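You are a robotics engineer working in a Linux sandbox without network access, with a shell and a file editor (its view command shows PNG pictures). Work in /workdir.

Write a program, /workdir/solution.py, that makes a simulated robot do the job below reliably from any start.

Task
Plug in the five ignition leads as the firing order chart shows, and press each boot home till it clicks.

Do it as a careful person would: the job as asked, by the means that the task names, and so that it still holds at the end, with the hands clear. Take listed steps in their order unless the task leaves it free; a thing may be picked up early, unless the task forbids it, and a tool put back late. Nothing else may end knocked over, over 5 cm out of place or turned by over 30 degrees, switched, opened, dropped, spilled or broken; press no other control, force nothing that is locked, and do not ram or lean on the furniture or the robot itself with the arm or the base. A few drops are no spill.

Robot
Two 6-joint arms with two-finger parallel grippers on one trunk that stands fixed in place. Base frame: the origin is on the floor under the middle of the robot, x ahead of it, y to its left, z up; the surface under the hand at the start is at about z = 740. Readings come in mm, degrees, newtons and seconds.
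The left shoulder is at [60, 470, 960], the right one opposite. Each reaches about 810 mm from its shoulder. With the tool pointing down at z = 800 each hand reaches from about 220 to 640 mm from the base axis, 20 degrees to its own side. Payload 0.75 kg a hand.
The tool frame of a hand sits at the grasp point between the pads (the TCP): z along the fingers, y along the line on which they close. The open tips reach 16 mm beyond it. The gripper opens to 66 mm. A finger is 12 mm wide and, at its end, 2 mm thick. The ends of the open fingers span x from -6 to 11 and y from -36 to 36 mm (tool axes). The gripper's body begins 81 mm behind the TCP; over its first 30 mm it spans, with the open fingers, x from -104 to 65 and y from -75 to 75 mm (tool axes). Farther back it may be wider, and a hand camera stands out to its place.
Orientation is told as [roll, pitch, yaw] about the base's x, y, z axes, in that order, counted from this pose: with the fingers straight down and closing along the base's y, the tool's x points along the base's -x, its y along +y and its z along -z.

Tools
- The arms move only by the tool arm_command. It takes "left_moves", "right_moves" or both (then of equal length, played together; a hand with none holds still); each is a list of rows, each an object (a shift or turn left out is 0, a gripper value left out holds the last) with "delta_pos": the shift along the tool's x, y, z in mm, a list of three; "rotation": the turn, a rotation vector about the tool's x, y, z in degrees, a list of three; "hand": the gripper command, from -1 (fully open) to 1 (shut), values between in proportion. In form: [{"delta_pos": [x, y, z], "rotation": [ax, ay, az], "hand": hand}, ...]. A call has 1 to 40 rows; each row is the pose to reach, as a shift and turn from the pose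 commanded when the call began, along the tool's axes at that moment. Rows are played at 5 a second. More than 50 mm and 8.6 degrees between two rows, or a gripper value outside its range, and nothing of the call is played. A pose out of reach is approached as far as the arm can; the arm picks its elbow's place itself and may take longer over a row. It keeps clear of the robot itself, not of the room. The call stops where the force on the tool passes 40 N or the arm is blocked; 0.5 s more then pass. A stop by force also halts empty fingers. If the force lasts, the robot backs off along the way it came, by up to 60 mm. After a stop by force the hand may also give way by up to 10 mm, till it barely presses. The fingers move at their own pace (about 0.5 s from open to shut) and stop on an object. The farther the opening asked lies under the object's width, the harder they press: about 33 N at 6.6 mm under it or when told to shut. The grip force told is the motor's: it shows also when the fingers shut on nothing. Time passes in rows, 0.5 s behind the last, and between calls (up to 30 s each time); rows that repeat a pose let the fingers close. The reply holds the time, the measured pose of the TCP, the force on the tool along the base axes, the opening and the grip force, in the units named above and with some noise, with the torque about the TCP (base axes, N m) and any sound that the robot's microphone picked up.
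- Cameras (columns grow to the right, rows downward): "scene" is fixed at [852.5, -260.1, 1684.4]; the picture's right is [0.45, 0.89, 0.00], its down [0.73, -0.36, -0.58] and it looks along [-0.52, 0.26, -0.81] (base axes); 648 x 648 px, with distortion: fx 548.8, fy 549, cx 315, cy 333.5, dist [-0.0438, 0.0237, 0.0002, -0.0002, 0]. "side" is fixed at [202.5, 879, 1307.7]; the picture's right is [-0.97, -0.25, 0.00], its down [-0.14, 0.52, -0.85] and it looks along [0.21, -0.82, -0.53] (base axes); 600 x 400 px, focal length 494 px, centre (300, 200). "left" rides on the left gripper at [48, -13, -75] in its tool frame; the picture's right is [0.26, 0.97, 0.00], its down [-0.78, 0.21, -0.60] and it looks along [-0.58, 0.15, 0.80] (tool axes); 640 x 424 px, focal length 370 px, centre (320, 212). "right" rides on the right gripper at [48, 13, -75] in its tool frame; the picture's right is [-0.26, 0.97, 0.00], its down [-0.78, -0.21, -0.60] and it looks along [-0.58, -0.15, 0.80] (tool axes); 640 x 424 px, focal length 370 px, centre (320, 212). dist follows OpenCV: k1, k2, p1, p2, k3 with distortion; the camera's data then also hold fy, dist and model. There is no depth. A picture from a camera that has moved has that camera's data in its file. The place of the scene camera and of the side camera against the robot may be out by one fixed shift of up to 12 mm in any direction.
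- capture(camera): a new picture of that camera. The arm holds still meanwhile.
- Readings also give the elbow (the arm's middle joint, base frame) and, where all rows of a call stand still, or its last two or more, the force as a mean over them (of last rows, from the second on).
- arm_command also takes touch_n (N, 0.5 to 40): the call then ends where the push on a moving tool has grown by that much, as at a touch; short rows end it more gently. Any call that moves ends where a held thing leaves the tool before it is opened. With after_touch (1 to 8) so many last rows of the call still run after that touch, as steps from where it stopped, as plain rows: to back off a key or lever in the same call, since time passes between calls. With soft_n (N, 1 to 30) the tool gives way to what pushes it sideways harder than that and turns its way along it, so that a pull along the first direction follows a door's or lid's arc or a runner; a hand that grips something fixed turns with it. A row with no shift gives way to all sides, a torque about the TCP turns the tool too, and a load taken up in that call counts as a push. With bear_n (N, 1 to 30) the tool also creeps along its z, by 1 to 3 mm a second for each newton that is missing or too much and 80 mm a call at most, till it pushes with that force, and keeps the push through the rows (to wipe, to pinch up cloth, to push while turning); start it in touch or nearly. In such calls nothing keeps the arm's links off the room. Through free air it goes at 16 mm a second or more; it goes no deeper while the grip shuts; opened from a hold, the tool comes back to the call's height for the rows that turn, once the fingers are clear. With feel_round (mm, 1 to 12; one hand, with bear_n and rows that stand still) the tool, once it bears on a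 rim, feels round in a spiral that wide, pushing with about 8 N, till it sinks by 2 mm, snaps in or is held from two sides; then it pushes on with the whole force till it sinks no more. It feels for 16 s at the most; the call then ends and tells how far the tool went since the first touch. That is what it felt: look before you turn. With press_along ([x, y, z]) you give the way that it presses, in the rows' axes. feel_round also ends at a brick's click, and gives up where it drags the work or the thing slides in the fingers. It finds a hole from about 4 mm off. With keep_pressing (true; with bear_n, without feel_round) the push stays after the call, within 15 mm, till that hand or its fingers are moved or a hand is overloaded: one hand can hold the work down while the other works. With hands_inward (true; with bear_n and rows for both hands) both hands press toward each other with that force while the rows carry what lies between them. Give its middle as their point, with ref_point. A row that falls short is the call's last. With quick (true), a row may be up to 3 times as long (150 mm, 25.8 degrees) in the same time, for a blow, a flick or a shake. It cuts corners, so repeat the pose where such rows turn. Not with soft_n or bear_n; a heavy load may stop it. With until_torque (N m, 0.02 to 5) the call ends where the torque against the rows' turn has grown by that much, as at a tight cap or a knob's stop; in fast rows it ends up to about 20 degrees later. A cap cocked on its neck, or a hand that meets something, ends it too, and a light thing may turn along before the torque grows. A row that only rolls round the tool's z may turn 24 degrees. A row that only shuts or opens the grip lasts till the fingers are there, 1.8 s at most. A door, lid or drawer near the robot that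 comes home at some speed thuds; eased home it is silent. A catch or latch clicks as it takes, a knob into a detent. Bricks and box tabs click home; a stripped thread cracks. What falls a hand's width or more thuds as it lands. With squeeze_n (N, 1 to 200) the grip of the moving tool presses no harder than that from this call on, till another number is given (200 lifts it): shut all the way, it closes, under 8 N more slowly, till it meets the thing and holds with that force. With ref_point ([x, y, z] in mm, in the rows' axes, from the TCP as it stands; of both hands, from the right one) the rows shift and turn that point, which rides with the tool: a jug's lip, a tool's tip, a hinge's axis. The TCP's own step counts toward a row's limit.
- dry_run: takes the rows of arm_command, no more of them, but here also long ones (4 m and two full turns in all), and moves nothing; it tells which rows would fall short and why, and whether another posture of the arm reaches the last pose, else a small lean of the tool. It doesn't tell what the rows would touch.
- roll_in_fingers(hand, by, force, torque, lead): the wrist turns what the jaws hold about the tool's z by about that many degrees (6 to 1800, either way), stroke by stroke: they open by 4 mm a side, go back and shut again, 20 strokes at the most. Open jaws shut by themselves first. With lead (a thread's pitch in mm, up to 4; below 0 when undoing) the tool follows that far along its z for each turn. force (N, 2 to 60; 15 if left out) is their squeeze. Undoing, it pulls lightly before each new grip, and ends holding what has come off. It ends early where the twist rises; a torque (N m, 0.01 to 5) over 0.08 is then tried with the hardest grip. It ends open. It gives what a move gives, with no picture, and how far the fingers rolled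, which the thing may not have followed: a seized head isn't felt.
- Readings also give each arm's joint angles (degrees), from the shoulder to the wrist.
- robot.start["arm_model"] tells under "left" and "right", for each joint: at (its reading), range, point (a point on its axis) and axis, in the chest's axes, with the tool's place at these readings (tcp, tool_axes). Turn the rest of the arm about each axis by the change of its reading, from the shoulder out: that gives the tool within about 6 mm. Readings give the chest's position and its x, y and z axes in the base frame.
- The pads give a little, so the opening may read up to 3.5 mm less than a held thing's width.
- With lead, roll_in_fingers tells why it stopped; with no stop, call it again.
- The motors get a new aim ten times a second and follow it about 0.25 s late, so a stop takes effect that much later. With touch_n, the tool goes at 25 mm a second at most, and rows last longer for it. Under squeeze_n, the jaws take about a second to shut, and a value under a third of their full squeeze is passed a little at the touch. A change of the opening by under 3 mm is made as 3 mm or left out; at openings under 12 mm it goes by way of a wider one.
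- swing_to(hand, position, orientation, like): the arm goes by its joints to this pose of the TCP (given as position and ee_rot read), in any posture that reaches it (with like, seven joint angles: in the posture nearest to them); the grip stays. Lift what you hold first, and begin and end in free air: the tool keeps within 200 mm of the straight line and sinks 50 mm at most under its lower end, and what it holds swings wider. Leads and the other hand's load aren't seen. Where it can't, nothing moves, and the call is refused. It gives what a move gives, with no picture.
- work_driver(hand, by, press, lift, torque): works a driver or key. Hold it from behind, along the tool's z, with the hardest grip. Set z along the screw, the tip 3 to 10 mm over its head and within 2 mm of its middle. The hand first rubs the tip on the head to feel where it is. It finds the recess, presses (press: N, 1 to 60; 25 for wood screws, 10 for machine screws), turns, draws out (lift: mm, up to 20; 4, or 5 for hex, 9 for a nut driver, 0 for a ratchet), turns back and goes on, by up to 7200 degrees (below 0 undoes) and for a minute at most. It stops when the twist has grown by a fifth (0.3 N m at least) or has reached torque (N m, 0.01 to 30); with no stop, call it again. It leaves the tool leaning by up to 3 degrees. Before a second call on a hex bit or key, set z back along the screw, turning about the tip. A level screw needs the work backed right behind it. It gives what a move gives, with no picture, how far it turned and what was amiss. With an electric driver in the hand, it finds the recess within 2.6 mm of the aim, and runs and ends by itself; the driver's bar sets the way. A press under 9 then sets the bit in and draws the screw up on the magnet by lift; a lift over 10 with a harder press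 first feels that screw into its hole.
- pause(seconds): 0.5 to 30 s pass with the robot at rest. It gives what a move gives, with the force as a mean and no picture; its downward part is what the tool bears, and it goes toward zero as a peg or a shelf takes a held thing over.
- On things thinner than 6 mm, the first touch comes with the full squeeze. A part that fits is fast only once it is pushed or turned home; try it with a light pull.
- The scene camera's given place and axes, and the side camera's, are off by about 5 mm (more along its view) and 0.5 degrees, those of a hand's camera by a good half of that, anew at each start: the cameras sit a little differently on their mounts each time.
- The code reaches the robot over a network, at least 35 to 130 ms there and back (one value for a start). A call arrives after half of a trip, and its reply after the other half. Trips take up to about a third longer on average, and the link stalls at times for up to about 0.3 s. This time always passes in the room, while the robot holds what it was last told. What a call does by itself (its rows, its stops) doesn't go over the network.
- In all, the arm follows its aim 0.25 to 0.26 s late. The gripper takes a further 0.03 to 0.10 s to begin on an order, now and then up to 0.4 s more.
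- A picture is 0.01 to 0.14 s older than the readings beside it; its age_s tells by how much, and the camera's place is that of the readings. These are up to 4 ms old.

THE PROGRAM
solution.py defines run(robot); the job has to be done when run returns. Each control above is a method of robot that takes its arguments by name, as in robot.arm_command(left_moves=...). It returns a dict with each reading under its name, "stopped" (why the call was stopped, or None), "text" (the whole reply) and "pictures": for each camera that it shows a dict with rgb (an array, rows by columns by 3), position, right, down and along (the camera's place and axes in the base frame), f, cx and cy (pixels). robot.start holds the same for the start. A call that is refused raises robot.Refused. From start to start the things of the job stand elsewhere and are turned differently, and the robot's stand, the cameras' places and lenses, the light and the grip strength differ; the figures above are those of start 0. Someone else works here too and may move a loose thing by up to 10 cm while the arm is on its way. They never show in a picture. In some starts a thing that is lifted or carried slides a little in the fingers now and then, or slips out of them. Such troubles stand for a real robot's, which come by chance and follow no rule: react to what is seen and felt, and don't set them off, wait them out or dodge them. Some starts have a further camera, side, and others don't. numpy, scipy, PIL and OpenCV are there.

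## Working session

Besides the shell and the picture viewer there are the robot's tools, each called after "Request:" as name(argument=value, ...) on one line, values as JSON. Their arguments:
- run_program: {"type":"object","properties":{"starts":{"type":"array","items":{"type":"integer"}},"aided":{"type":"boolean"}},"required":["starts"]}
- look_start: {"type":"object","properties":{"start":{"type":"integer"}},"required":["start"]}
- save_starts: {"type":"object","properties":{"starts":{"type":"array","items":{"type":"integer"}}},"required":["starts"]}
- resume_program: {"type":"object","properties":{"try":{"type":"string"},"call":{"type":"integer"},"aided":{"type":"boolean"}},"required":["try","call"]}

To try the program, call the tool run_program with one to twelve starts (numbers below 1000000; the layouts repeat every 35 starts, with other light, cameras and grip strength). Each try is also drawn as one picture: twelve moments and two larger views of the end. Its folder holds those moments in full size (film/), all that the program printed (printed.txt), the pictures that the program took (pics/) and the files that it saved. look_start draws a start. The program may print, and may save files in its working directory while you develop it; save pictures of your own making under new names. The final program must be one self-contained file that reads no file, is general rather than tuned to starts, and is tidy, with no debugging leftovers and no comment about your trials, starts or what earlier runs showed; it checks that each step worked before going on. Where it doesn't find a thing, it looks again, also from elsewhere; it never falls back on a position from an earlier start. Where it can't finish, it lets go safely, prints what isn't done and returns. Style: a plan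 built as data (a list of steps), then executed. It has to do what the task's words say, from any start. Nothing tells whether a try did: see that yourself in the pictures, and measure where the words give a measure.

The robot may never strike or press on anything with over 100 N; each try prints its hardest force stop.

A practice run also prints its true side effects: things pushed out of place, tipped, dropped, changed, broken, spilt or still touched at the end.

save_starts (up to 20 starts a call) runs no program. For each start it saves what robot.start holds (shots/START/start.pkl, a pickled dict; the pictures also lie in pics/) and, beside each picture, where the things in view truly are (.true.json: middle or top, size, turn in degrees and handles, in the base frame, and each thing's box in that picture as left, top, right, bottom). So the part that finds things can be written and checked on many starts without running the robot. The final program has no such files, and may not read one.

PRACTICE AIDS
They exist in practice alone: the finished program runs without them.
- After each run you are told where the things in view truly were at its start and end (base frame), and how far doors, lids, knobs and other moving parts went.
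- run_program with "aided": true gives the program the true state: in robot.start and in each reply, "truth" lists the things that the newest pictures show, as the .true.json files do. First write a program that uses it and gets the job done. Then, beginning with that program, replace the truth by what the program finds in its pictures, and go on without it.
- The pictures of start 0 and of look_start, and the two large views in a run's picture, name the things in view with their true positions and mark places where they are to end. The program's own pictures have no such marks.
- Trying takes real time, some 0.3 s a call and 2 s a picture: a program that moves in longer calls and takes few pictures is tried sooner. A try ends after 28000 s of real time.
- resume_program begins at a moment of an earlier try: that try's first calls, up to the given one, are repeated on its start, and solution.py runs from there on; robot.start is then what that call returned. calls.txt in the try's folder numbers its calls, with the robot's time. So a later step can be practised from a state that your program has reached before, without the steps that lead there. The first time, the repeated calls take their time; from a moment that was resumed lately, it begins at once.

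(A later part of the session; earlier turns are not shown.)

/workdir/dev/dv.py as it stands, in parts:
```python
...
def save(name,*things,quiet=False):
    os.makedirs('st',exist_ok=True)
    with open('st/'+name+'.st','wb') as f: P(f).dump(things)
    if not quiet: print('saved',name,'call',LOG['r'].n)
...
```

```bash
cd /workdir; cat src/d_arm.py
```

```text
# ---------------------------------------------------------------------- arms

OPEN = 66.0
NO_PUSH = (np.zeros(3), np.zeros(3))  # a point and a force in the tool's frame
# One finger as seen in the tool's frame, with its pad at y = 0.
FINGER = np.array([(-5, 1, 16), (7.5, 0.7, 16), (7.5, 3, 16), (-5, 3, 16),
                   (-22, 4, -55), (29, 4, -45), (29, 19, -50), (-22, 19, -55)], float)


def fingers(width):
    return [(FINGER + Y * width / 2) * [1, side, 1] for side in (1, -1)]


def block(low, high, spacing=13):
    """Points on the faces of a box."""
    grid = np.stack(np.meshgrid(*[np.linspace(a, b, int((b - a) / spacing) + 2) for a, b in zip(low, high)],
                                indexing="ij"), -1)
    face = np.ones(grid.shape[:3], bool)
    face[1:-1, 1:-1, 1:-1] = False
    return grid[face]


MOTOR, RAIL = Box((-104, -22, -120), (-55, 22, -84)), Box((-18, -75, -99), (18, 75, -73))
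SLAB = Box((-260, -600, 770), (180, 600, 830))  # carries the arms and may overhang the table; in the base frame


@lru_cache(None)
def hand_points(width, side):
    """Points on a hand in its tool frame: fingers, rail, camera, bracket and motor."""
    rings = [finger[:4] * (1 - t) + finger[4:] * t for finger in fingers(width) for t in np.linspace(0, 1.35, 13)]
    return np.concatenate(rings + [(ring + np.roll(ring, 1, 0)) / 2 for ring in rings] + [
        block(*RAIL, 9), block((18, -13 * side - 12, -95), (65, -13 * side + 12, -72)), block(*MOTOR),
        block((-32, -32, -200), (32, 32, -99), 25)])


def hold_for(angle, bite):
    """A boot's frame in the tool's, held at this angle to the fingers and this far in from their corner."""
    along, out = turn(Y * angle) @ Z, turn(Y * angle) @ -X
    return pose(np.c_[-Y, -out, along], (FINGER[0] @ out - bite) * out + 19.5 * along)


def bite_of(hold):
    return -apply(inverse(hold), FINGER[0])[1]


def squared_hold(hold):
    """The same hold, with the boot's frame rolled to lie square to the fingers."""
    return boot_pose(hold[:3, 3], hold[:3, 2], np.cross(hold[:3, 2], -Y))


class Linkage:
    """An arm's six joints, as the robot describes them."""

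    USED = [0, 1, 3, 4, 5, 6]
    MASSES = np.array([0, 0.8, 0.32, 0.41, 0.12, 0.62])  # kg
    GIVE = np.array([0.4, 0.15, 0.17, 0.65, 0.47, 1.0])  # degrees per N m
    FRICTION = np.array([0.29, 0.1, 0.45, 0.13, 0.13, 0.3])  # degrees

    def __init__(self, model, chest):
        self.at, self.range = np.array(model["at"])[self.USED], np.array(model["range"])[self.USED]
        self.points = apply(chest, np.array(model["point"])[self.USED])
        self.axes = unit(np.array(model["axis"])[self.USED]) @ chest[:3, :3].T
        self.home = chest @ pose(squared_up(np.array(model["tool_axes"]).T), model["tcp"])

    def chain(self, q):
        """The tool's pose and each joint's point and axis."""
        T, points, axes = np.eye(4), np.empty((6, 3)), np.empty((6, 3))
        for k, R in enumerate(turn(self.axes * (q - self.at)[:, None])):
            points[k], axes[k] = apply(T, self.points[k]), T[:3, :3] @ self.axes[k]
            T = T @ pose(R, self.points[k] - R @ self.points[k])
        return T @ self.home, points, axes

    def tool(self, q):
        return self.chain(q)[0]

    def solve(self, goal, q):
        """The joint angles near q that come nearest to the goal, and whether they reach it."""
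        for _ in range(30):
            T, points, axes = self.chain(q)
            miss = np.r_[3 * turn_of(goal[:3, :3] @ T[:3, :3].T), goal[:3, 3] - T[:3, 3]]
            if np.abs(miss).max() < 0.02:
                return q, True
            J = np.vstack([3 * axes.T, np.radians(np.cross(axes, T[:3, 3] - points).T)])
            step = np.linalg.solve(J.T @ J + 0.003 * np.eye(6), J.T @ miss)
            q = q + step / max(1, np.abs(step).max() / 15)
        return q, False

    def ease(self, q):
        """Degrees to spare before a joint limit, the stretched elbow or the straight wrist."""
        return min((q - self.range[:, 0]).min() - 2, (self.range[:, 1] - q).min() - 2, q[2] - 24, q[4] - 9)

    def lead(self, q, way, push):
        """How far the soft joints' commands must lead to bear the arm, move it this way and push so."""
        T, points, axes = self.chain(q)
        middles = np.array([points[0], 0.3 * points[1] + 0.7 * points[2], *(points[2:5] + points[3:]) / 2,
                            apply(T, [-12, 0, -100])])

        def torques(places, forces):
            return np.einsum("jkd,jd->jk", np.cross(places - points[:, None], forces), axes) / 1000

        weight = np.triu(torques(middles, np.outer(self.MASSES, 9.81 * Z))).sum(1)
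        pushing = torques(apply(T, push[0])[None], T[:3, :3] @ push[1])[:, 0]
        friction = self.FRICTION + [0, 0.09 * abs(weight[1] + pushing[1]), 0, 0, 0, 0]
        return self.GIVE * (weight + pushing) + way * friction


class Arm:
    """An arm that learns from its views of the engine where its tool truly is."""

    # How far off the joint readings, the camera's mount and the base may be.
    DOUBT = np.array([1.5, 0.6, 0.8, 3, 2, 3] + [0.25] * 3 + [3] * 3 + [0.15, 0.15, 0.5] + [16] * 3)

    def __init__(self, robot, name, base):
        start = robot.start
        self.robot, self.name, self.side, self.base = robot, name, 1 if name == "left" else -1, base
        self.links = Linkage(start["arm_model"][name], pose(np.array(start["chest axes"]).T, start["chest position"]))
        self.errors, self.sightings, self.tan = np.zeros(18), [], None
        self.opening, self.boot, self.hold, self.other = OPEN, None, None, None
        self.way_out, self.heard = None, ""
        self.trim = np.zeros((2, 6))
        self.read(start)
        self.command, self.in_step = self.told, False
        self.mount = inverse(self.told) @ given_pose(start["pictures"][name])

    # What the readings tell

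    def read(self, reply):
        axes = Rotation.from_euler("xyz", reply[self.name + "_ee_rot"], degrees=True).as_matrix() @ DOWN
        self.told = pose(axes, reply[self.name + "_position"])
        self.q = self.links.solve(self.told, np.array(reply[self.name + "_joint angles"])[Linkage.USED])[0]
        self.width = reply[self.name + "_grip_width"]
        self.force = np.array(reply.get(self.name + "_mean force", reply[self.name + "_force"]))

    def call(self, control, **arguments):
        """Use one of the robot's controls and note whether both hands still hold what they held."""
        arms, trouble, stopped = (self, self.other), None, None
        try:
            reply = getattr(self.robot, control)(**arguments)
            self.heard += str(reply.get("heard") or "")
            for arm in arms:
                arm.read(reply)
            stopped = reply["stopped"]
            if stopped or any("out of reach" in key for key in reply):
                trouble = f"the {self.name} arm was stopped: {stopped or 'out of reach'}"
        except self.robot.Refused as refusal:
            trouble = f"the {self.name} arm refused: {refusal}"
        for arm in arms:
            if stopped or trouble and (arm is self or arm.name + "_moves" in arguments):
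                arm.command, arm.in_step = arm.command_for(arm.q), False
        for arm in arms:
            if arm.boot and arm.width < 2:
                arm.boot, trouble = None, f"the boot slipped out of the {arm.name} hand"
        if trouble:
            raise Trouble(trouble)

    def true_tool(self, q, errors=None):
        errors = self.errors if errors is None else errors
        return nudge(errors[12:]) @ self.base @ self.links.tool(q + errors[:6])

    @property
    def slab(self):
        return Box(*apply(nudge(self.errors[12:]) @ self.base, SLAB))

    def true_mount(self, errors=None):
        return self.mount @ nudge((self.errors if errors is None else errors)[6:12])

    @property
    def tool(self):
        return self.true_tool(self.q)

    def joints_for(self, goal, q=None):
        """The joint readings at which the tool truly is at the goal, and whether it gets there."""
        goal = inverse(nudge(self.errors[12:]) @ self.base) @ goal
        q, reached = self.links.solve(goal, (self.q if q is None else q) + self.errors[:6])
        return q - self.errors[:6], reached

    def follow(self, poses, q):
        """The least ease and the joint angles along straight moves through the poses; -1 if the arm cannot follow."""
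        path = [] if q is None else [q]
        for T, in sweep([[T] for T in poses], 40, 10):
            q, reached = self.joints_for(T, q) if path else (None, False)
            if not reached:
                return -1, []
            path.append(q)
        return min(self.links.ease(q) for q in path), path

    def posture(self, goal):
        """The joint angles at a goal that is come to with the fingers down, or None."""
        shoulder = apply(self.base, self.links.points[1])
        out = (goal[:3, 3] - shoulder) * [1, 1, 0]
        start = pose(leaning(heading_of(out), 0), shoulder + 380 * unit(out))
        q = self.joints_for(start, np.array([-self.side * heading_of(out), 10, 85, 0, 85, 0]))[0]
        for T, in sweep([[start], [goal]], 150, 15):
            q, reached = self.joints_for(T, q)
        return q if reached and self.links.ease(q) > 0 else None

    def points(self, q, width=None):
        """Points on the hand and the links."""
        T, joints, _ = self.links.chain(q + self.errors[:6])
        ends = joints[[1, 2, 4]]
        spines = [a + np.linspace(0, 1.1, 10)[:, None] * (b - a) for a, b in zip(ends, ends[1:])]
        links = [(spine[:, None] + circle(np.zeros(3), unit(spine[1] - spine[0]), 42, 50)[0]).reshape(-1, 3)
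                 for spine in spines]
        hand = apply(T, hand_points(2 * round((self.width if width is None else width) / 2), self.side))
        return apply(nudge(self.errors[12:]) @ self.base, np.concatenate([hand] + links))

    # Looking

    def measure_mount(self):
        """Note where the camera is said to sit on the tool; the arm must be at rest."""
        self.mount = inverse(self.told) @ given_pose(self.robot.capture(camera=self.name)["pictures"][self.name])

    def look(self):
        picture = self.robot.capture(camera=self.name)["pictures"][self.name]
        self.q = self.links.solve(given_pose(picture) @ inverse(self.mount), self.q)[0]
        view = View(picture, self.tool @ self.true_mount(), self.tan)
        for finger in fingers(self.width):
            view.cover(apply(self.tool, finger), 5 if len(self.sightings) > 3 else 14)
        return view

    def learn(self, fit):
        """Refine the arm's errors by one more sighting of the engine."""
        spread = np.linalg.inv(fit.information / 4 + 1e-4 * np.eye(6)) + np.diag([0.04] * 3 + [0.2] * 3) ** 2
        self.sightings.append((self.q, fit.pose, np.linalg.cholesky(np.linalg.inv(spread)).T))

        def misses(errors):
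            mount = self.true_mount(errors)
            return np.concatenate([weight @ gap(camera, self.true_tool(q, errors) @ mount)
                                   for q, camera, weight in self.sightings])

        for _ in range(3):
            miss, J = slopes(misses, self.errors)
            weight = np.repeat(1 / (1 + (miss.reshape(-1, 6) ** 2).sum(1) / 40), 6)
            self.errors = self.errors - np.linalg.solve(J.T @ (weight[:, None] * J) + np.diag(self.DOUBT ** -2),
                                                        J.T @ (weight * miss) + self.errors / self.DOUBT ** 2)

    def aimed(self, axes, target, distance, pixel_rise=14):
        """The tool pose with these axes whose camera sees the target clear of the fingers."""
        mount = self.true_mount()
        way = axes @ mount[:3, :3] @ turn(X * pixel_rise) @ Z
        return pose(axes, np.asarray(target) - way * distance - axes @ mount[:3, 3])

    # Moving

    def slab_gap(self, command, opening):
        """What a commanded pose has to spare before the robot finds it too near its own slab."""
        hand = apply(command, hand_points(2 * round(opening / 2), self.side))
        return min(SLAB.distance(hand).min() - 4, SLAB.distance(apply(command, -123 * Z)) - 82)

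    def rows(self, commands):
        return [{"rotation": step[:3].tolist(), "delta_pos": step[3:].tolist(), "hand": 1 - 2 * self.opening / OPEN}
                for step in (gap(self.command, T) for T in commands)]

    def command_for(self, q, way=0, push=NO_PUSH):
        """What to command so that the joints, moving this way (-1 to 1 each), come to q."""
        trim = self.trim[0] * (1 - way) / 2 + self.trim[1] * (1 + way) / 2
        return self.links.tool(q + self.links.lead(q, way, push) + trim)

    def bold_command(self, q, way):
        """The command that makes up for as much of the friction as the slab allows."""
        commands = (self.command_for(q, share * way) for share in (1, 0.7, 0.4))
        return next((T for T in commands if self.slab_gap(T, self.opening) > 0), self.command_for(q))

    def commands_along(self, path):
        """The commands that lead through these joint angles and come to rest at the last."""
        if len(path) > 3:
            path[-1:] = [path[-1] + share * (path[-2] - path[-1]) for share in (0.4, 0.1, 0)]
        ways = np.clip(np.diff(path, axis=0) / 0.04, -1, 1)
        self.way, self.aim = ways[-1], path[-1]
        commands = [self.bold_command(q, way) for q, way in zip(path[1:], ways)]
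        return commands + [commands[-1]] * 2 + [self.command_for(path[-1])]

    def play(self, commands):
        play([self], [[T] for T in commands])

    def move(self, goal):
        move([self], [[goal]])

    def settle(self, goal, within=0.6, point=(0, 0, 0)):
        """Move to the goal and correct what friction leaves, until this point of the tool is there."""
        for _ in range(6):
            self.move(goal)
            if norm(apply(self.tool, point) - apply(goal, point)) < within:
                break
            miss = np.clip(self.aim - self.q, -0.4, 0.4)
            self.trim = np.clip(self.trim + 0.8 * miss * [self.way < -0.5, self.way > 0.5], -0.5, 0.5)

    def push(self, goal, point, force):
        """Command a pose close by, and this force at a point of the tool."""
        q = self.joints_for(goal)[0]
        way = np.clip((self.joints_for(shifted(goal, 10 * unit(force)))[0] - q) / 0.3, -1, 1)
        self.play([self.command_for(q, way, (point, goal[:3, :3].T @ force))] * 3)

    def swing(self, q):
        """Go by the joints; afterwards the commanded pose is known exactly."""
        self.command, self.in_step = self.command_for(q), True
        angles = Rotation.from_matrix(self.command[:3, :3] @ DOWN).as_euler("xyz", degrees=True)
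        self.call("swing_to", hand=self.name, position=self.command[:3, 3].tolist(), orientation=angles.tolist(),
                  like=np.insert(q, 2, 0).tolist())

    def grip(self, opening):
        self.opening, self.boot = opening, None
        self.play([self.command] * 5)

    def rest(self, seconds=0.5):
        self.call("pause", seconds=seconds)


def play(arms, commands):
    """Play poses that are given in the robot's own terms, one for each arm at a time."""
    commands = list(sweep([[arm.command for arm in arms], *commands], 49, 8.4))
    for first in range(0, len(commands), 40):
        moves = {}
        for arm, batch in zip(arms, zip(*commands[first:first + 40])):
            moves[arm.name + "_moves"], arm.command = arm.rows(batch), batch[-1]
        arms[0].call("arm_command", **moves)


def move(arms, stations):
    """Move the tools along straight lines through the stations and let them stand at the last."""
    steps = [np.array([arm.q for arm in arms])]
    for poses in sweep([[arm.tool for arm in arms], *stations], 33, 6):
        qs = np.array([arm.joints_for(T, q)[0] for arm, T, q in zip(arms, poses, steps[-1])])
        # A nearly straight wrist has to turn far for a small step, and takes more rows for that.
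        steps.extend(np.linspace(steps[-1], qs, 2 + int(np.abs(qs - steps[-1]).max() / 10))[1:])
    play(arms, zip(*(arm.commands_along(list(path)) for arm, path in zip(arms, zip(*steps)))))
```

```bash
cd /workdir; cat src/e_room.py; cat src/z_dev.py; cat dev/build.sh; cat dev/devsol.py; ls dev; ls runs/080_start136/pics/*.png | tail -40
```

```text
# --------------------------------------------------------------- finding ways

Lead = namedtuple("Lead", "name boots sockets length")
# A short boot goes in first, since it is the easier one to draw out again.
LEADS = [Lead(f"red lead {n}", (SHORT, LONG), (f"tower {n}", f"well {n}"), 430) for n in WELLS]
LEADS.append(Lead("black lead", (BLACK, BLACK), ("coil", "centre tower"), 275))

# One end of a lead: the hand that plugs it in, with what heading and at what angle to the fingers.
# A hand that holds its boot askew may have to stop short of home and take it anew.
End = namedtuple("End", "boot socket arm heading angle stop_short", defaults=[0])
RELEASE = 28  # the opening with which a hand leaves a plugged boot
FIRM = 7  # how deep a boot has to be in its socket to stand by itself
BITE = 7.5  # how far in from the fingers' corner a boot's axis lies
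ANGLES = {LONG.pin: (49, 52), SHORT.pin: (55, 60)}  # between the fingers and a boot, by the length of its pin


def cable_of(lead):
    return cable_between(*zip(lead.boots, (standing(SOCKETS[socket]) for socket in lead.sockets)), lead.length)


@lru_cache(None)
def arch_of(lead):
    """Points that fill the arch of a plugged lead."""
    return np.concatenate([np.linspace(point, [*point[:2], 110], 8) for point in cable_of(lead)])


def least_distance(solids, points):
    return min((solid.distance(points).min(initial=np.inf) for solid in solids), default=np.inf)


def furniture_distance(points, floor=0.0):
    """How near the points come to the engine, the table and the chart that leans back behind the engine."""
    behind = points[np.abs(points[:, 1] + 65) < 350]
    chart = 0.9 * (155 + 0.5 * behind[:, 2] - behind[:, 0]).min(initial=np.inf) if len(behind) else np.inf
    return min(ENGINE.distance(points).min(), points[:, 2].min() - floor, chart)


def socket_poses(end, hold):
    """The tool's poses short of the socket, over it and with the boot home."""
    home = standing(SOCKETS[end.socket], end.heading) @ inverse(hold)
    back = turn(Z * end.heading) @ -X
    return (shifted(home, Z * (end.boot.pin + 40) + 40 * back), shifted(home, Z * (end.boot.pin + 10)),
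            shifted(home, Z * end.stop_short), shifted(home, Z * (25 + end.stop_short) + 45 * back))


class Way:
    """One way for a hand to plug in an end, rated by how much it has to spare (1 is plenty, 0 nothing)."""

    def __init__(self, end, hold):
        self.end, self.spare, self.rooms = end, -1, {}
        arm, poses = end.arm, socket_poses(end, hold)
        ease, path = arm.follow(poses, arm.posture(poses[0]))
        if ease < 0:
            return
        hands = np.concatenate([arm.points(q, RELEASE) for q in path])
        pins = np.linspace(*(apply(T @ hold, end.boot.tip) for T in poses[:2]), 5)
        points, self.hands = np.r_[hands[norm(hands - SOCKETS[end.socket]) > 26], pins], hands[::7]
        self.points = points[(norm(points[:, :2] - [50, -60]) < 240) & (points[:, 2] < 340)]
        self.parts = ease, furniture_distance(points)
        self.spare = min(ease / 14, (furniture_distance(points) - 2) / 9, arm.slab.distance(hands).min() / 20 - 1, 1)

    def rating(self, leads):
        """The rating once these leads are in."""
        for lead in leads:
            if lead.name not in self.rooms and self.spare > 0:
                solids = [solid for end in zip(lead.boots, lead.sockets) for solid in seated_solids(*end)]
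                self.rooms[lead.name] = ((least_distance(solids, self.points) - 2) / 10,
                                         cKDTree(cable_of(lead)).query(self.points)[0].min())
        rooms = [self.rooms[lead.name] for lead in leads if self.spare > 0]
        crowding = sum(0.1 * (1 - ramp(cable, 5, 40)) for _, cable in rooms)
        spare = min([self.spare] + [boots for boots, _ in rooms])
        return spare * (1 - crowding) if spare > 0 else spare


def headings_for(arm):
    return -arm.side * np.arange(-30, 121, 7.5)


def ranked(ways, leads):
    """The ways that work once these leads are in, best first."""
    return sorted((way for way in ways if way.rating(leads) > 0), key=lambda way: -way.rating(leads))


def arrange(arms, leads, done):
    """The order of the leads and the ways of plugging them in that leave the most to spare."""
    ways = {}
    for lead, k, arm in product(leads, (0, 1), arms):
        boot, socket = lead.boots[k], lead.sockets[k]
        ways[socket, arm] = ranked((Way(End(boot, socket, arm, heading, angle), hold_for(angle, BITE))
                                    for heading in headings_for(arm) for angle in ANGLES[boot.pin]), [])

    @lru_cache(None)
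    def apart(a, b):
        return ramp(cKDTree(a.hands).query(b.hands, distance_upper_bound=90)[0].min(), 40, 80)

    @lru_cache(None)
    def best_pair(lead, before):
        leads, best = done + list(before), (np.inf, None)
        for hands in (arms, arms[::-1]):
            for pair in product(*(ranked(ways[choice], leads)[:6] for choice in zip(lead.sockets, hands))):
                cost = sum(1 / way.rating(leads) + 0.002 * abs(way.end.heading + 55 * way.end.arm.side) for way in pair)
                if cost < best[0] and apart(*pair) > 0 and cost / apart(*pair) < best[0]:
                    best = cost / apart(*pair), [way.end for way in pair]
        return best

    def steps(order):
        return [best_pair(lead, frozenset(order[:k])) for k, lead in enumerate(order)]

    order = min(permutations(leads), key=lambda order: sum(cost for cost, _ in steps(order)))
    return [(lead, ends) for lead, (_, ends) in zip(order, steps(order))]


class Room:
    """What stands in the way of one or both arms. A held lead ends in the other hand, at the anchor, or dangles."""

    VIAS = ((0.1, 0.9), (0.5,), (0, 1), (0, 0.5, 1), (0, 0.5), (0.5, 1), (0,), (1,))
    DANGLING = np.array([(150, 0, 0), (190, 0, -100), (150, 50, -200), (150, -50, -200),
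                         (120, 50, -280), (120, -50, -280)])

    def __init__(self, arms, solids, cables, anchor, length):
        self.arms, self.solids, self.anchor, self.length = arms, solids + [arms[0].slab], anchor, length
        self.still = cKDTree(arms[0].other.points(arms[0].other.q))
        self.cables = cKDTree(np.concatenate([[(0, 0, -100)], *cables]))

    def holders(self, qs):
        """The arms that hold a boot, each with its tool's pose."""
        moving = dict(zip(self.arms, qs))
        return [(arm, arm.true_tool(moving.get(arm, arm.q))) for arm in (self.arms[0], self.arms[0].other) if arm.boot]

    def span(self, qs):
        """The slack in a lead that is fast at both ends, and its far end's bearing and height from each hand."""
        holders = self.holders(qs)
        ends = [apply(tool @ arm.hold, arm.boot.tail - 30 * Z) for arm, tool in holders]
        ends += [] if self.anchor is None else [self.anchor]
        if len(ends) < 2:
            return 1000, np.zeros(1), np.zeros(1)
        ways = np.subtract(ends[::-1], ends)[:len(holders)]
        bearings = np.array([heading_of(way) - facing(tool) for way, (_, tool) in zip(ways, holders)])
        return self.length - 85 - norm(ways[0]), wrapped(bearings), ways[:, 2]

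    def margins(self, qs):
        """Millimetres to spare: from each arm to fixed things and to cables, between the arms, in the held lead."""
        margins, bodies, slack = [], [], self.span(qs)[0]
        for arm, q in zip(self.arms, qs):
            points = arm.points(q)
            if arm.boot:
                points = np.r_[points, apply(arm.true_tool(q) @ arm.hold, [arm.boot.tip, arm.boot.tip / 2])]
            margins += [min(furniture_distance(points), least_distance(self.solids, points[points[:, 2] < 220])) - 20,
                        min(self.cables.query(points, distance_upper_bound=70)[0].min(), 70) - 35]
            bodies.append(points)
        other = self.still if len(bodies) == 1 else cKDTree(bodies[1])
        return np.array(margins + [min(other.query(bodies[0], distance_upper_bound=80)[0].min(), 80) - 45, slack])

    def crowding(self, qs, margins):
        """How likely a cable is brushed, snagged or strained."""
        cables, holders, (_, bearings, heights) = margins[1:-2:2], self.holders(qs), self.span(qs)
        total = (4 - ramp(cables, -30, 30) - 3 * ramp(cables, -35, -20)).sum() + 1 - ramp(margins[-1], -10, 40)
        # A cable that runs off low behind a hand catches on the gripper's motor.
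        total += 2 * ramp(np.abs(bearings), 75, 115) @ (1 - ramp(heights, 170, 290))
        if len(holders) == 1 and self.anchor is None and self.arms[0].boot:
            lead = holders[0][1][:3, 3] + self.DANGLING @ turn(Z * facing(holders[0][1])).T
            lead[:, 2] = np.maximum(lead[:, 2], 60)
            total += 2 - 2 * ramp(min(furniture_distance(lead), self.cables.query(lead)[0].min()), 10, 50)
        return total

    def cost(self, stations, least, limit):
        """The cost of moving through the stations; infinite if a margin is too small or the lead winds round a hand."""
        total, qs = 0, [arm.q for arm in self.arms]
        eases, bearings = [min(arm.links.ease(arm.q) - 1, 0) for arm in self.arms], self.span(qs)[1]
        widest = np.maximum(np.abs(bearings) + 5, 145)
        for poses in sweep(stations, 40, 10):
            before, (qs, reached) = qs, zip(*(arm.joints_for(T, q) for arm, T, q in zip(self.arms, poses, qs)))
            if not all(reached) or any(arm.links.ease(q) < ease for arm, q, ease in zip(self.arms, qs, eases)):
                return np.inf
            margins, bearings = self.margins(qs), bearings + wrapped(self.span(qs)[1] - bearings)
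            total += 10 + 0.3 * np.abs(np.subtract(qs, before)).max() + 40 * self.crowding(qs, margins)
            if (margins < least(poses)).any() or (np.abs(bearings) > widest).any() or total > limit:
                return np.inf
        return total

    @staticmethod
    def via(start, goal, share, spread, random):
        """A random pose on the way from start to goal; at either end it lies back along the fingers."""
        if share in (0, 1):
            back = (start, goal)[share] @ nudge([0, 0, 0, 0, 0, -random.uniform(0, 130)])
            return shifted(back, Z * random.uniform(0, 90))
        T = blend(start, goal, share)
        if random.random() < 0.5:
            T = pose(leaning(facing(T) + random.normal(0, 15 * spread), random.uniform(0, 45)), T[:3, 3])
        return shifted(T, random.normal(0, 50 * spread, 3) + Z * random.uniform(0, 160))

    def route(self, goals, random, tries):
        """Stations that lead to the goals through free air, or None."""
        starts, qs = [arm.tool for arm in self.arms], [arm.posture(goal) for arm, goal in zip(self.arms, goals)]
        if any(q is None for q in qs):
            return None
        ends = (starts, self.margins([arm.q for arm in self.arms])), (goals, self.margins(qs))
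        if (ends[1][1] < [-18, -35] * len(qs) + [-20, -25]).any():
            return None

        def least(poses):
            """Margins may be short at either end of the way, but have to grow with the distance from it."""
            bounds = [margins + rate * np.r_[np.repeat([norm((A - B)[:3, 3]) for A, B in zip(poses, end)], 2), 0, 0]
                      for end, margins in ends]
            return np.minimum(np.min(bounds, axis=0) - 4, 0)

        best, lowest, found = None, np.inf, 0
        for k in range(tries):
            rate, shares = 0.2 - 0.2 * ramp(k, 0.4 * tries, 0.8 * tries), self.VIAS[k % len(self.VIAS)] if k else ()
            spread = min(k / 30, 1.5)
            vias = [[self.via(A, B, share, spread, random) for A, B in zip(starts, goals)] for share in shares]
            cost = self.cost([starts, *vias, goals], least, lowest)
            if cost < lowest:
                best, lowest, found = [*vias, goals], cost, found or k + 1
            if best and (k > found + 60 * len(qs) or lowest < 16 * len([*sweep([starts, goals], 40, 10)])):
                break
        note("route", [arm.name for arm in self.arms], found, k, lowest)
        return best


def note(*words):
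    print(*words)
cd /workdir; cat src/*.py > dev/sol.py
import sys; sys.path.insert(0,'/workdir/dev')
from dv import *
def run(robot): full(robot)
__pycache__
ba0.py
bases.pk
bfit0.py
bfit1.py
bfit2.py
build.sh
charts0.pk
charts1.pk
comp.py
comp2.py
devsol.py
dry.pk
dv.py
ed.py
edge0.py
eng.pkl
ex.py
exp.txt
exp_block.py
exp_chart.py
exp_draw.py
exp_draw2.py
exp_fail.py
exp_res.py
final.py
final_079.py
fr.py
hook.py
hook2.py
kin0.py
kin1.py
lag.py
lib.py
o0.txt
o1.txt
pp.py
ps.py
rail.pk
reach.py
reach2.py
reach3.py
rec.py
res0.pkl
res1.pkl
resume_chart.py
sc0.py
sol.py
sol030.py
state0.pk
steps_chart.py
strip.py
summ.py
sv.py
t1.py
t10.py
t11.py
t12.py
t13.py
t14.py
t15.py
t16.py
t17.py
t18.py
t19.py
t2.py
t20.py
t21.py
t22.py
t23.py
t24.py
t25.py
t26.py
t27.py
t28.py
t3.py
t30.py
t31.py
t32.py
t33.py
t34.py
t35.py
t36.py
t37.py
t38.py
t39.py
t4.py
t40.py
t41.py
t42.py
t5.py
t6.py
t7.py
t8.py
t9.py
tri0.py
util.py
runs/080_start136/pics/374_left.png
runs/080_start136/pics/377_right.png
runs/080_start136/pics/379_right.png
runs/080_start136/pics/381_right.png
runs/080_start136/pics/392_left.png
runs/080_start136/pics/396_left.png
runs/080_start136/pics/398_left.png
runs/080_start136/pics/400_left.png
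runs/080_start136/pics/402_left.png
runs/080_start136/pics/405_left.png
runs/080_start136/pics/407_left.png
runs/080_start136/pics/414_left.png
runs/080_start136/pics/417_left.png
runs/080_start136/pics/419_left.png
runs/080_start136/pics/421_right.png
runs/080_start136/pics/422_left.png
runs/080_start136/pics/425_right.png
runs/080_start136/pics/426_left.png
runs/080_start136/pics/428_right.png
runs/080_start136/pics/429_left.png
runs/080_start136/pics/431_right.png
runs/080_start136/pics/432_left.png
runs/080_start136/pics/439_right.png
runs/080_start136/pics/441_left.png
runs/080_start136/pics/442_right.png
runs/080_start136/pics/445_right.png
runs/080_start136/pics/447_left.png
runs/080_start136/pics/448_right.png
runs/080_start136/pics/452_right.png
runs/080_start136/pics/466_right.png
runs/080_start136/pics/482_right.png
runs/080_start136/pics/495_right.png
runs/080_start136/pics/507_right.png
runs/080_start136/pics/517_right.png
runs/080_start136/pics/533_right.png
runs/080_start136/pics/544_right.png
runs/080_start136/pics/554_left.png
runs/080_start136/pics/555_right.png
runs/080_start136/pics/559_right.png
runs/080_start136/pics/575_left.png
```

```bash
cd /workdir; cat dev/dv.py; cat dev/strip.py | head -60; python3 - <<'E'
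from PIL import Image, ImageDraw
d='runs/080_start136/pics/'
names=['414_left','417_left','419_left','421_right','422_left','425_right','426_left','428_right','429_left','431_right','432_left','439_right','441_left','442_right','445_right','447_left','448_right','554_left','555_right','575_left']
W,H=400,265
im=Image.new('RGB',(W*4,H*5))
for k,n in enumerate(names):
    t=Image.open(d+n+'.png').convert('RGB').resize((W,H)); ImageDraw.Draw(t).text((4,4),n,fill=(255,255,0)); im.paste(t,(k%4*W,k//4*H))
im.save('/tmp/m136.png')
a=[Image.open('runs/080_start136/film/'+n).convert('RGB') for n in ('09_673s.png','10_787s.png','11_904s.png')]
print(a[0].size)
a=[x.crop((150,50,520,480)).resize((555,645)) for x in a]
im=Image.new('RGB',(555*3,645))
for k,x in enumerate(a): im.paste(x,(555*k,0))
im.save('/tmp/f136.png')
E
sed -n 370,411p runs/080_start136/calls.txt
```

```text
"""Development helpers: logs, saved views and saved states."""
import sol, rec, pickle, copy, time, traceback, io, sys, os, re
from sol import *
LOG={'n':0,'base':0}
def fmt(x):
    return re.sub(r'np\.float(?:64|32)\(([^)]*)\)',r'\1',re.sub(r'array\((\[[^)]*\])\)',r'\1',re.sub(r'(\d\.\d\d)\d+',r'\1',re.sub(r' +',' ',str(x)))))
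def instrument(robot,base=0):
    out=sys.stdout; rec.tolog(); r=rec.Rec(robot); r.n=base; f=open('V.pk','wb'); look=Arm.look; LOG['r']=r; LOG['out']=out
    def look2(a):
        v=look(a); pickle.dump((LOG['n'],a.name,v.rgb,v.pose,a.tool,a.width,a.hold if a.boot else None,a.boot and tuple(a.boot),a.tan,v.focal,v.centre),f); f.flush()
        print(f'v{LOG["n"]}@{r.n}',end=' '); LOG['n']+=1; return v
    Arm.look=look2
    def note(*w):
        if w[0]=='==':
            if r.last.get('time',0)>1900 and w[2]=='clear_hands': raise Cap
            w+=(f'call {r.n} t={r.last.get("time",0):.0f} cpu={time.process_time():.0f}',)
            if LOG.get('job') and LOG['job'].arms: save(f's{r.n}',LOG['job'],quiet=True)
        print(*[fmt(x) for x in w])
    sol.note=note
    init=Job.__init__
    def init2(s,robot): init(s,robot); LOG['job']=s
    Job.__init__=init2
    return r
class P(pickle.Pickler):
    def persistent_id(s,o): return 'robot' if isinstance(o,rec.Rec) else None
def save(name,*things,quiet=False):
    os.makedirs('st',exist_ok=True)
    with open('st/'+name+'.st','wb') as f: P(f).dump(things)
    if not quiet: print('saved',name,'call',LOG['r'].n)
def load(path,robot=None):
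    class U(pickle.Unpickler):
        def persistent_load(s,i): return robot
    out=U(open(path,'rb')).load(); LOG['job']=out[0]; return out
def views(d):
    out=[]
    with open(d+'/V.pk','rb') as f:
        while True:
            try: out.append(pickle.load(f))
            except Exception: return out
def truth(r,tag=''):
    t=r.capture(camera='scene').get('truth') or []
    print(tag,[(x['name'].split()[0][0]+x['name'].split()[1][0],x['centre'],x.get('tilt')) for x in t if 'boot' in x['name']])
class Cap(BaseException): pass
def full(robot):
    robot=instrument(robot)
    try: sol.run(robot)
    except Cap: print('capped: time')
    except Exception: traceback.print_exc(file=sys.stdout); save('crash',LOG['job'])
def resume(robot,run,call):
    """Go on from a saved step."""
    robot=instrument(robot,call); job,=load(f'/workdir/runs/{run}/st/s{call}.st',robot)
    prep=sol.Job; sol.Job=lambda robot: job; ex=sol.execute
    sol.execute=lambda steps: None if steps[0].topic in('the engine','the left arm','the right arm') or (steps[0].topic=='the order' and job.order) else (setattr(sol,'Job',prep),ex(steps))[1]
    try: sol.run(robot)
    except Exception: traceback.print_exc(file=sys.stdout); sol.Job=prep; save('crash',job)
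"""Build the final program: src without the development notes."""
import ast,glob,re
s=''.join(open(f).read().rstrip('\n')+'\n\n\n' for f in sorted(glob.glob('/workdir/src/[a-y]*.py')))
lines=s.split('\n'); kill=set()
for n in ast.walk(ast.parse(s)):
    if isinstance(n,ast.Expr) and isinstance(n.value,ast.Call) and getattr(n.value.func,'id','')=='note' or \
       isinstance(n,ast.Assign) and getattr(n.targets[0],'attr','')=='parts':
        kill|=set(range(n.lineno-1,n.end_lineno))
s=re.sub(r'\n{4,}','\n\n\n','\n'.join(l for k,l in enumerate(lines) if k not in kill)).rstrip('\n')+'\n'
compile(s,'x','exec'); open('/workdir/dev/final.py','w').write(s); print(len(s.split('\n')),'lines; longest',max(map(len,s.split('\n'))))
(640, 400)
370 659.2 s arm_command
371 660.5 s arm_command
372 660.6 s capture
373 662.0 s arm_command
374 662.0 s capture
375 663.8 s arm_command
376 663.9 s capture
377 664.2 s capture
378 673.1 s arm_command
379 673.2 s capture
380 673.5 s capture
381 678.5 s arm_command
382 678.5 s capture
383 678.9 s capture
384 683.9 s arm_command
385 683.9 s capture
386 684.3 s capture
387 689.5 s arm_command
388 690.3 s swing_to
389 691.1 s swing_to
390 692.6 s arm_command
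391 694.1 s arm_command
392 695.4 s arm_command
393 695.5 s capture
394 697.0 s arm_command
395 697.0 s capture
396 697.5 s capture
397 701.3 s arm_command
398 702.8 s arm_command
399 702.9 s capture
400 704.4 s arm_command
401 704.4 s capture
402 704.7 s capture
403 707.6 s arm_command
404 709.2 s arm_command
405 709.3 s capture
406 710.9 s arm_command
407 712.2 s arm_command
408 713.7 s arm_command
409 714.8 s arm_command
410 716.0 s arm_command
411 717.1 s arm_command
```

View /tmp/m136.png

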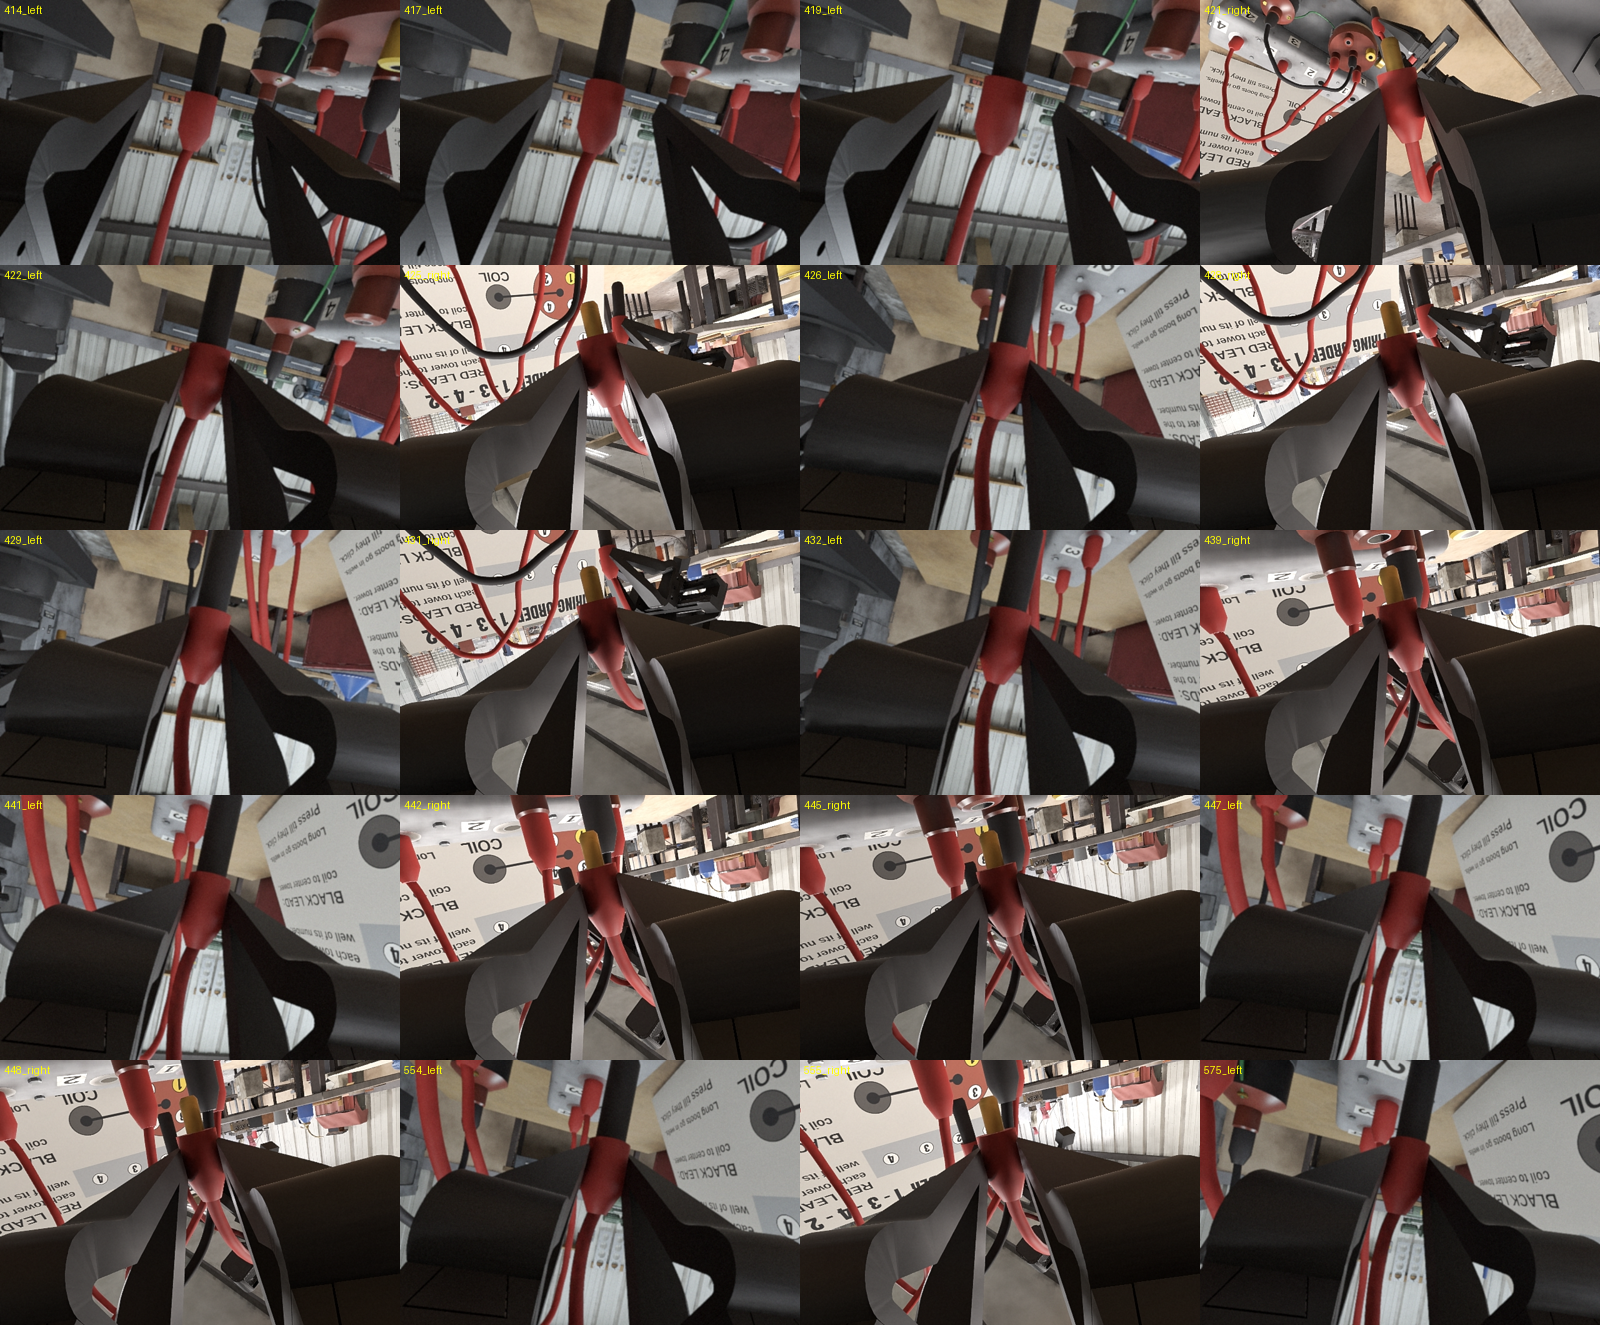

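View /tmp/f136.png

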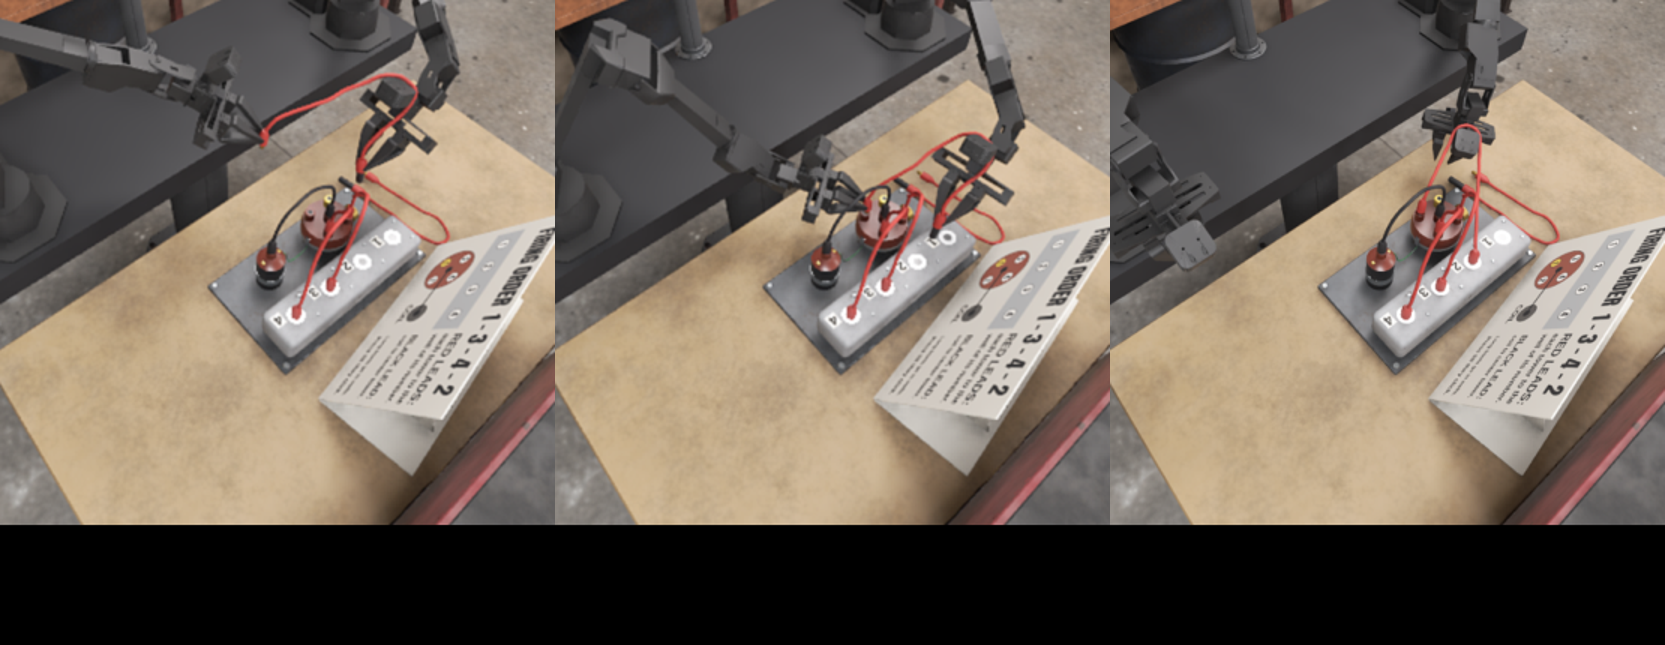

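```bash
cd /workdir; sh dev/build.sh; cp dev/devsol.py solution.py; cat dev/rec.py; cat dev/exp_draw.py; sed -n 1,124p src/a_geom.py
```

```text
"""Development wrapper: records replies, logs to a file, saves and restores state for resumed tries."""
import pickle, os, sys, time, numpy as np
np.set_printoptions(suppress=True,linewidth=220,precision=2)
class Rec:
    def __init__(s,robot):
        s._r=robot; s.start=robot.start; s.Refused=robot.Refused; s.n=0; s.f=open('rec.pk','wb'); s.last=robot.start; s.truth=robot.start.get('truth')
        pickle.dump(('start',{},{k:v for k,v in robot.start.items() if k!='pictures'}),s.f)
    def __getattr__(s,name):
        def call(**kw):
            s.n+=1
            r=getattr(s._r,name)(**kw); pickle.dump((name,kw,{k:v for k,v in r.items() if k not in('pictures','text')}),s.f); s.f.flush(); s.last=r
            if r.get('truth') is not None: s.truth=r['truth']
            ex={k:v for k,v in r.items() if not k.startswith(('left_','right_','left joints','right joints','chest','text','pictures','time','truth','taken')) and v}
            ex={k:v for k,v in ex.items() if not k.startswith(('stopped in','stops so','all rows','dry'))}
            if ex and name!='dry_run': print(f'  [{s.n} {name}]',str(ex)[:230])
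            return r
        return call
def tolog(): sys.stdout=open('log.txt','w',buffering=1)
def load(d):
    out=[]
    with open(d+'/rec.pk','rb') as f:
        while True:
            try: out.append(pickle.load(f))
            except Exception: return out
def save_state(arms,extra=None,name='state.pk'):
    pickle.dump(([dict(a.__dict__,robot=None) for a in arms],extra),open(name,'wb'))
def load_state(path,robot,cls):
    S=pickle.load(open(path,'rb'))
    D,extra=S if isinstance(S,tuple) else (S,None)
    arms=[]
    for d in D:
        a=cls.__new__(cls); a.trim=np.zeros((2,6)); a.__dict__.update(d); a.robot=robot; arms.append(a)
    return arms,extra
import sys; sys.path.insert(0,'/workdir/dev')
from dv import *
def chart_truth(robot,tag):
    for cam in ('scene','side','left','right'):
        try: t=robot.capture(camera=cam).get('truth') or []
        except Exception: continue
        c=[x for x in t if 'chart' in x['name']]
        if c: print('TRUTH',tag,cam,c[0]['centre'],{k:v for k,v in c[0].items() if 'turn' in k or 'yaw' in k}); return
    print('TRUTH',tag,None)
def run(robot):
    t=robot.start['time']; table=eval(open('/workdir/dev/exp.txt').read())
    run_,call=min(table['at'],key=lambda a:abs(rec.load('/workdir/runs/'+a[0])[a[1]][2]['time']-t))[:2]
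    robot=instrument(robot,call); job,=load(f'/workdir/runs/{run_}/st/s{call}.st',robot)
    draw=Job.draw_out
    def draw_out(self,arm):
        try: draw(self,arm)
        except Trouble as e:
            print('TROUBLE',e); self.clear_hands()
        if arm.boot: self.let_go(arm)
        self.survey(arm,self.chart_corner(arm)[:2]+[60,-60*arm.side]); chart_truth(robot,'after')
        raise Cap
    Job.draw_out=draw_out
    steps=job.plan([]); step=next(s for s in steps if s.action.__name__=='fetch')
    try: execute([step])
    except Cap: pass
"""Plug in five ignition leads as the firing order chart shows.

All places are in the engine's frame (mm, degrees): the origin is on the table
under the distributor's centre tower, the axes are those of the robot's base.
"""
from collections import Counter, namedtuple
from contextlib import suppress
from functools import cached_property, lru_cache
from itertools import permutations, product

import cv2
import numpy as np
from scipy import ndimage
from scipy.spatial import cKDTree
from scipy.spatial.transform import Rotation

# ------------------------------------------------------------------ geometry

X, Y, Z = np.eye(3)
DOWN = np.diag([-1.0, 1.0, -1.0])
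TABLE_Z = 740.0


class Trouble(Exception):
    """A step did not work."""


def norm(v):
    return np.linalg.norm(v, axis=-1)


def unit(v):
    v = np.asarray(v, float)
    return v / np.maximum(norm(v), 1e-9)[..., None]


def ramp(x, low, high):
    return np.clip((x - low) / (high - low), 0, 1)


def turn(vector):
    return Rotation.from_rotvec(vector, degrees=True).as_matrix()


def turn_of(matrix):
    return Rotation.from_matrix(matrix).as_rotvec(degrees=True)


def pose(axes, place):
    result = np.eye(4)
    result[:3, :3], result[:3, 3] = axes, place
    return result


def inverse(T):
    return pose(T[:3, :3].T, -T[:3, :3].T @ T[:3, 3])


def apply(T, points):
    return np.asarray(points, float) @ T[:3, :3].T + T[:3, 3]


def shifted(T, shift):
    return pose(T[:3, :3], T[:3, 3] + shift)


def nudge(x):
    """The pose given by a rotation vector and a shift."""
    return pose(turn(x[:3]), x[3:])


def gap(A, B):
    """The rotation vector and shift that lead from pose A to B, in A's axes."""
    step = inverse(A) @ B
    return np.r_[turn_of(step[:3, :3]), step[:3, 3]]


def squared_up(axes):
    u, _, v = np.linalg.svd(axes)
    return u @ v


def leaning(heading, lean):
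    """Tool axes with the fingers leaning from straight down toward a heading."""
    return turn(Z * heading) @ turn(-Y * lean) @ DOWN


def heading_of(v):
    return np.degrees(np.arctan2(v[1], v[0]))


def facing(tool):
    """The heading of a hand."""
    return heading_of(np.cross(tool[:3, 1], Z))


def wrapped(angles):
    return (angles + 180) % 360 - 180


def angle_between(a, b):
    return np.degrees(np.arccos(np.clip(unit(a) @ unit(b), -1, 1)))


def blend(A, B, share):
    """The pose this share of the straight way from A to B."""
    return A @ nudge(share * gap(A, B))


def sweep(stations, step, angle):
    """The steps along straight ways from station to station; each of them holds one pose for every arm."""
    for starts, goals in zip(stations, stations[1:]):
        gaps = np.array([gap(A, B) for A, B in zip(starts, goals)])
        count = int(np.ceil(max(norm(gaps[:, :3]).max() / angle, norm(gaps[:, 3:]).max() / step, 1)))
        for k in range(1, count + 1):
            yield [A @ nudge(x * k / count) for A, x in zip(starts, gaps)]


def slopes(function, x, step=0.01):
    """A function's value and Jacobian."""
    value = function(x)
    return value, np.array([(function(x + step * e) - value) / step for e in np.eye(len(x))]).T
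```

Request:
run_program(starts=[136], aided=false)

```text
start 136: the program ran to its end; ended at 1054 s after 565 calls; force stops 0; side effects: none; picture: runs/081_start136/film.png
truly, at the start (base frame, mm): red ignition lead middle [411.0, 387.0, 744.0]; red short boot middle [289.0, 354.0, 748.0], turned 117.0 degrees; red long boot middle [302.0, 302.0, 749.0], turned 117.0 degrees; red ignition lead middle [524.0, 199.0, 744.0]; red short boot middle [397.0, 207.0, 748.0], turned 98.0 degrees; red long boot middle [393.0, 154.0, 749.0], turned 97.0 degrees; red ignition lead middle [495.0, -280.0, 744.0]; red short boot middle [365.0, -281.0, 748.0], turned 114.0 degrees; red long boot middle [374.0, -334.0, 749.0], turned 113.0 degrees; red ignition lead middle [546.0, -388.0, 744.0]; red short boot middle [422.0, -414.0, 748.0], turned 114.0 degrees; red long boot middle [432.0, -467.0, 749.0], turned 113.0 degrees; black ignition lead middle [283.0, 32.0, 744.0]; black short boot middle [277.0, 189.0, 748.0], turned 2.0 degrees; black short boot middle [289.0, -125.0, 748.0], turned -178.0 degrees
truly, at the end (base frame, mm): red ignition lead middle [534.0, -98.0, 949.0]; red short boot middle [474.0, -16.0, 843.0], turned 8.0 degrees; red long boot middle [558.0, -178.0, 811.0], turned 52.0 degrees; red ignition lead middle [497.0, 59.0, 952.0]; red short boot middle [422.0, 36.0, 843.0], turned -131.0 degrees; red long boot middle [558.0, 78.0, 811.0], turned 98.0 degrees; red ignition lead middle [538.0, -34.0, 950.0]; red short boot middle [474.0, 36.0, 843.0], turned 67.0 degrees; red long boot middle [558.0, -93.0, 811.0], turned 82.0 degrees; red ignition lead middle [497.0, 21.0, 943.0]; red short boot middle [422.0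, -16.0, 843.0], turned 61.0 degrees; red long boot middle [558.0, -7.0, 811.0], turned -102.0 degrees; black ignition lead middle [452.0, -62.0, 931.0]; black short boot middle [448.0, 10.0, 843.0], turned 0.0 degrees; black short boot middle [448.0, -140.0, 863.0], turned 60.0 degrees
```

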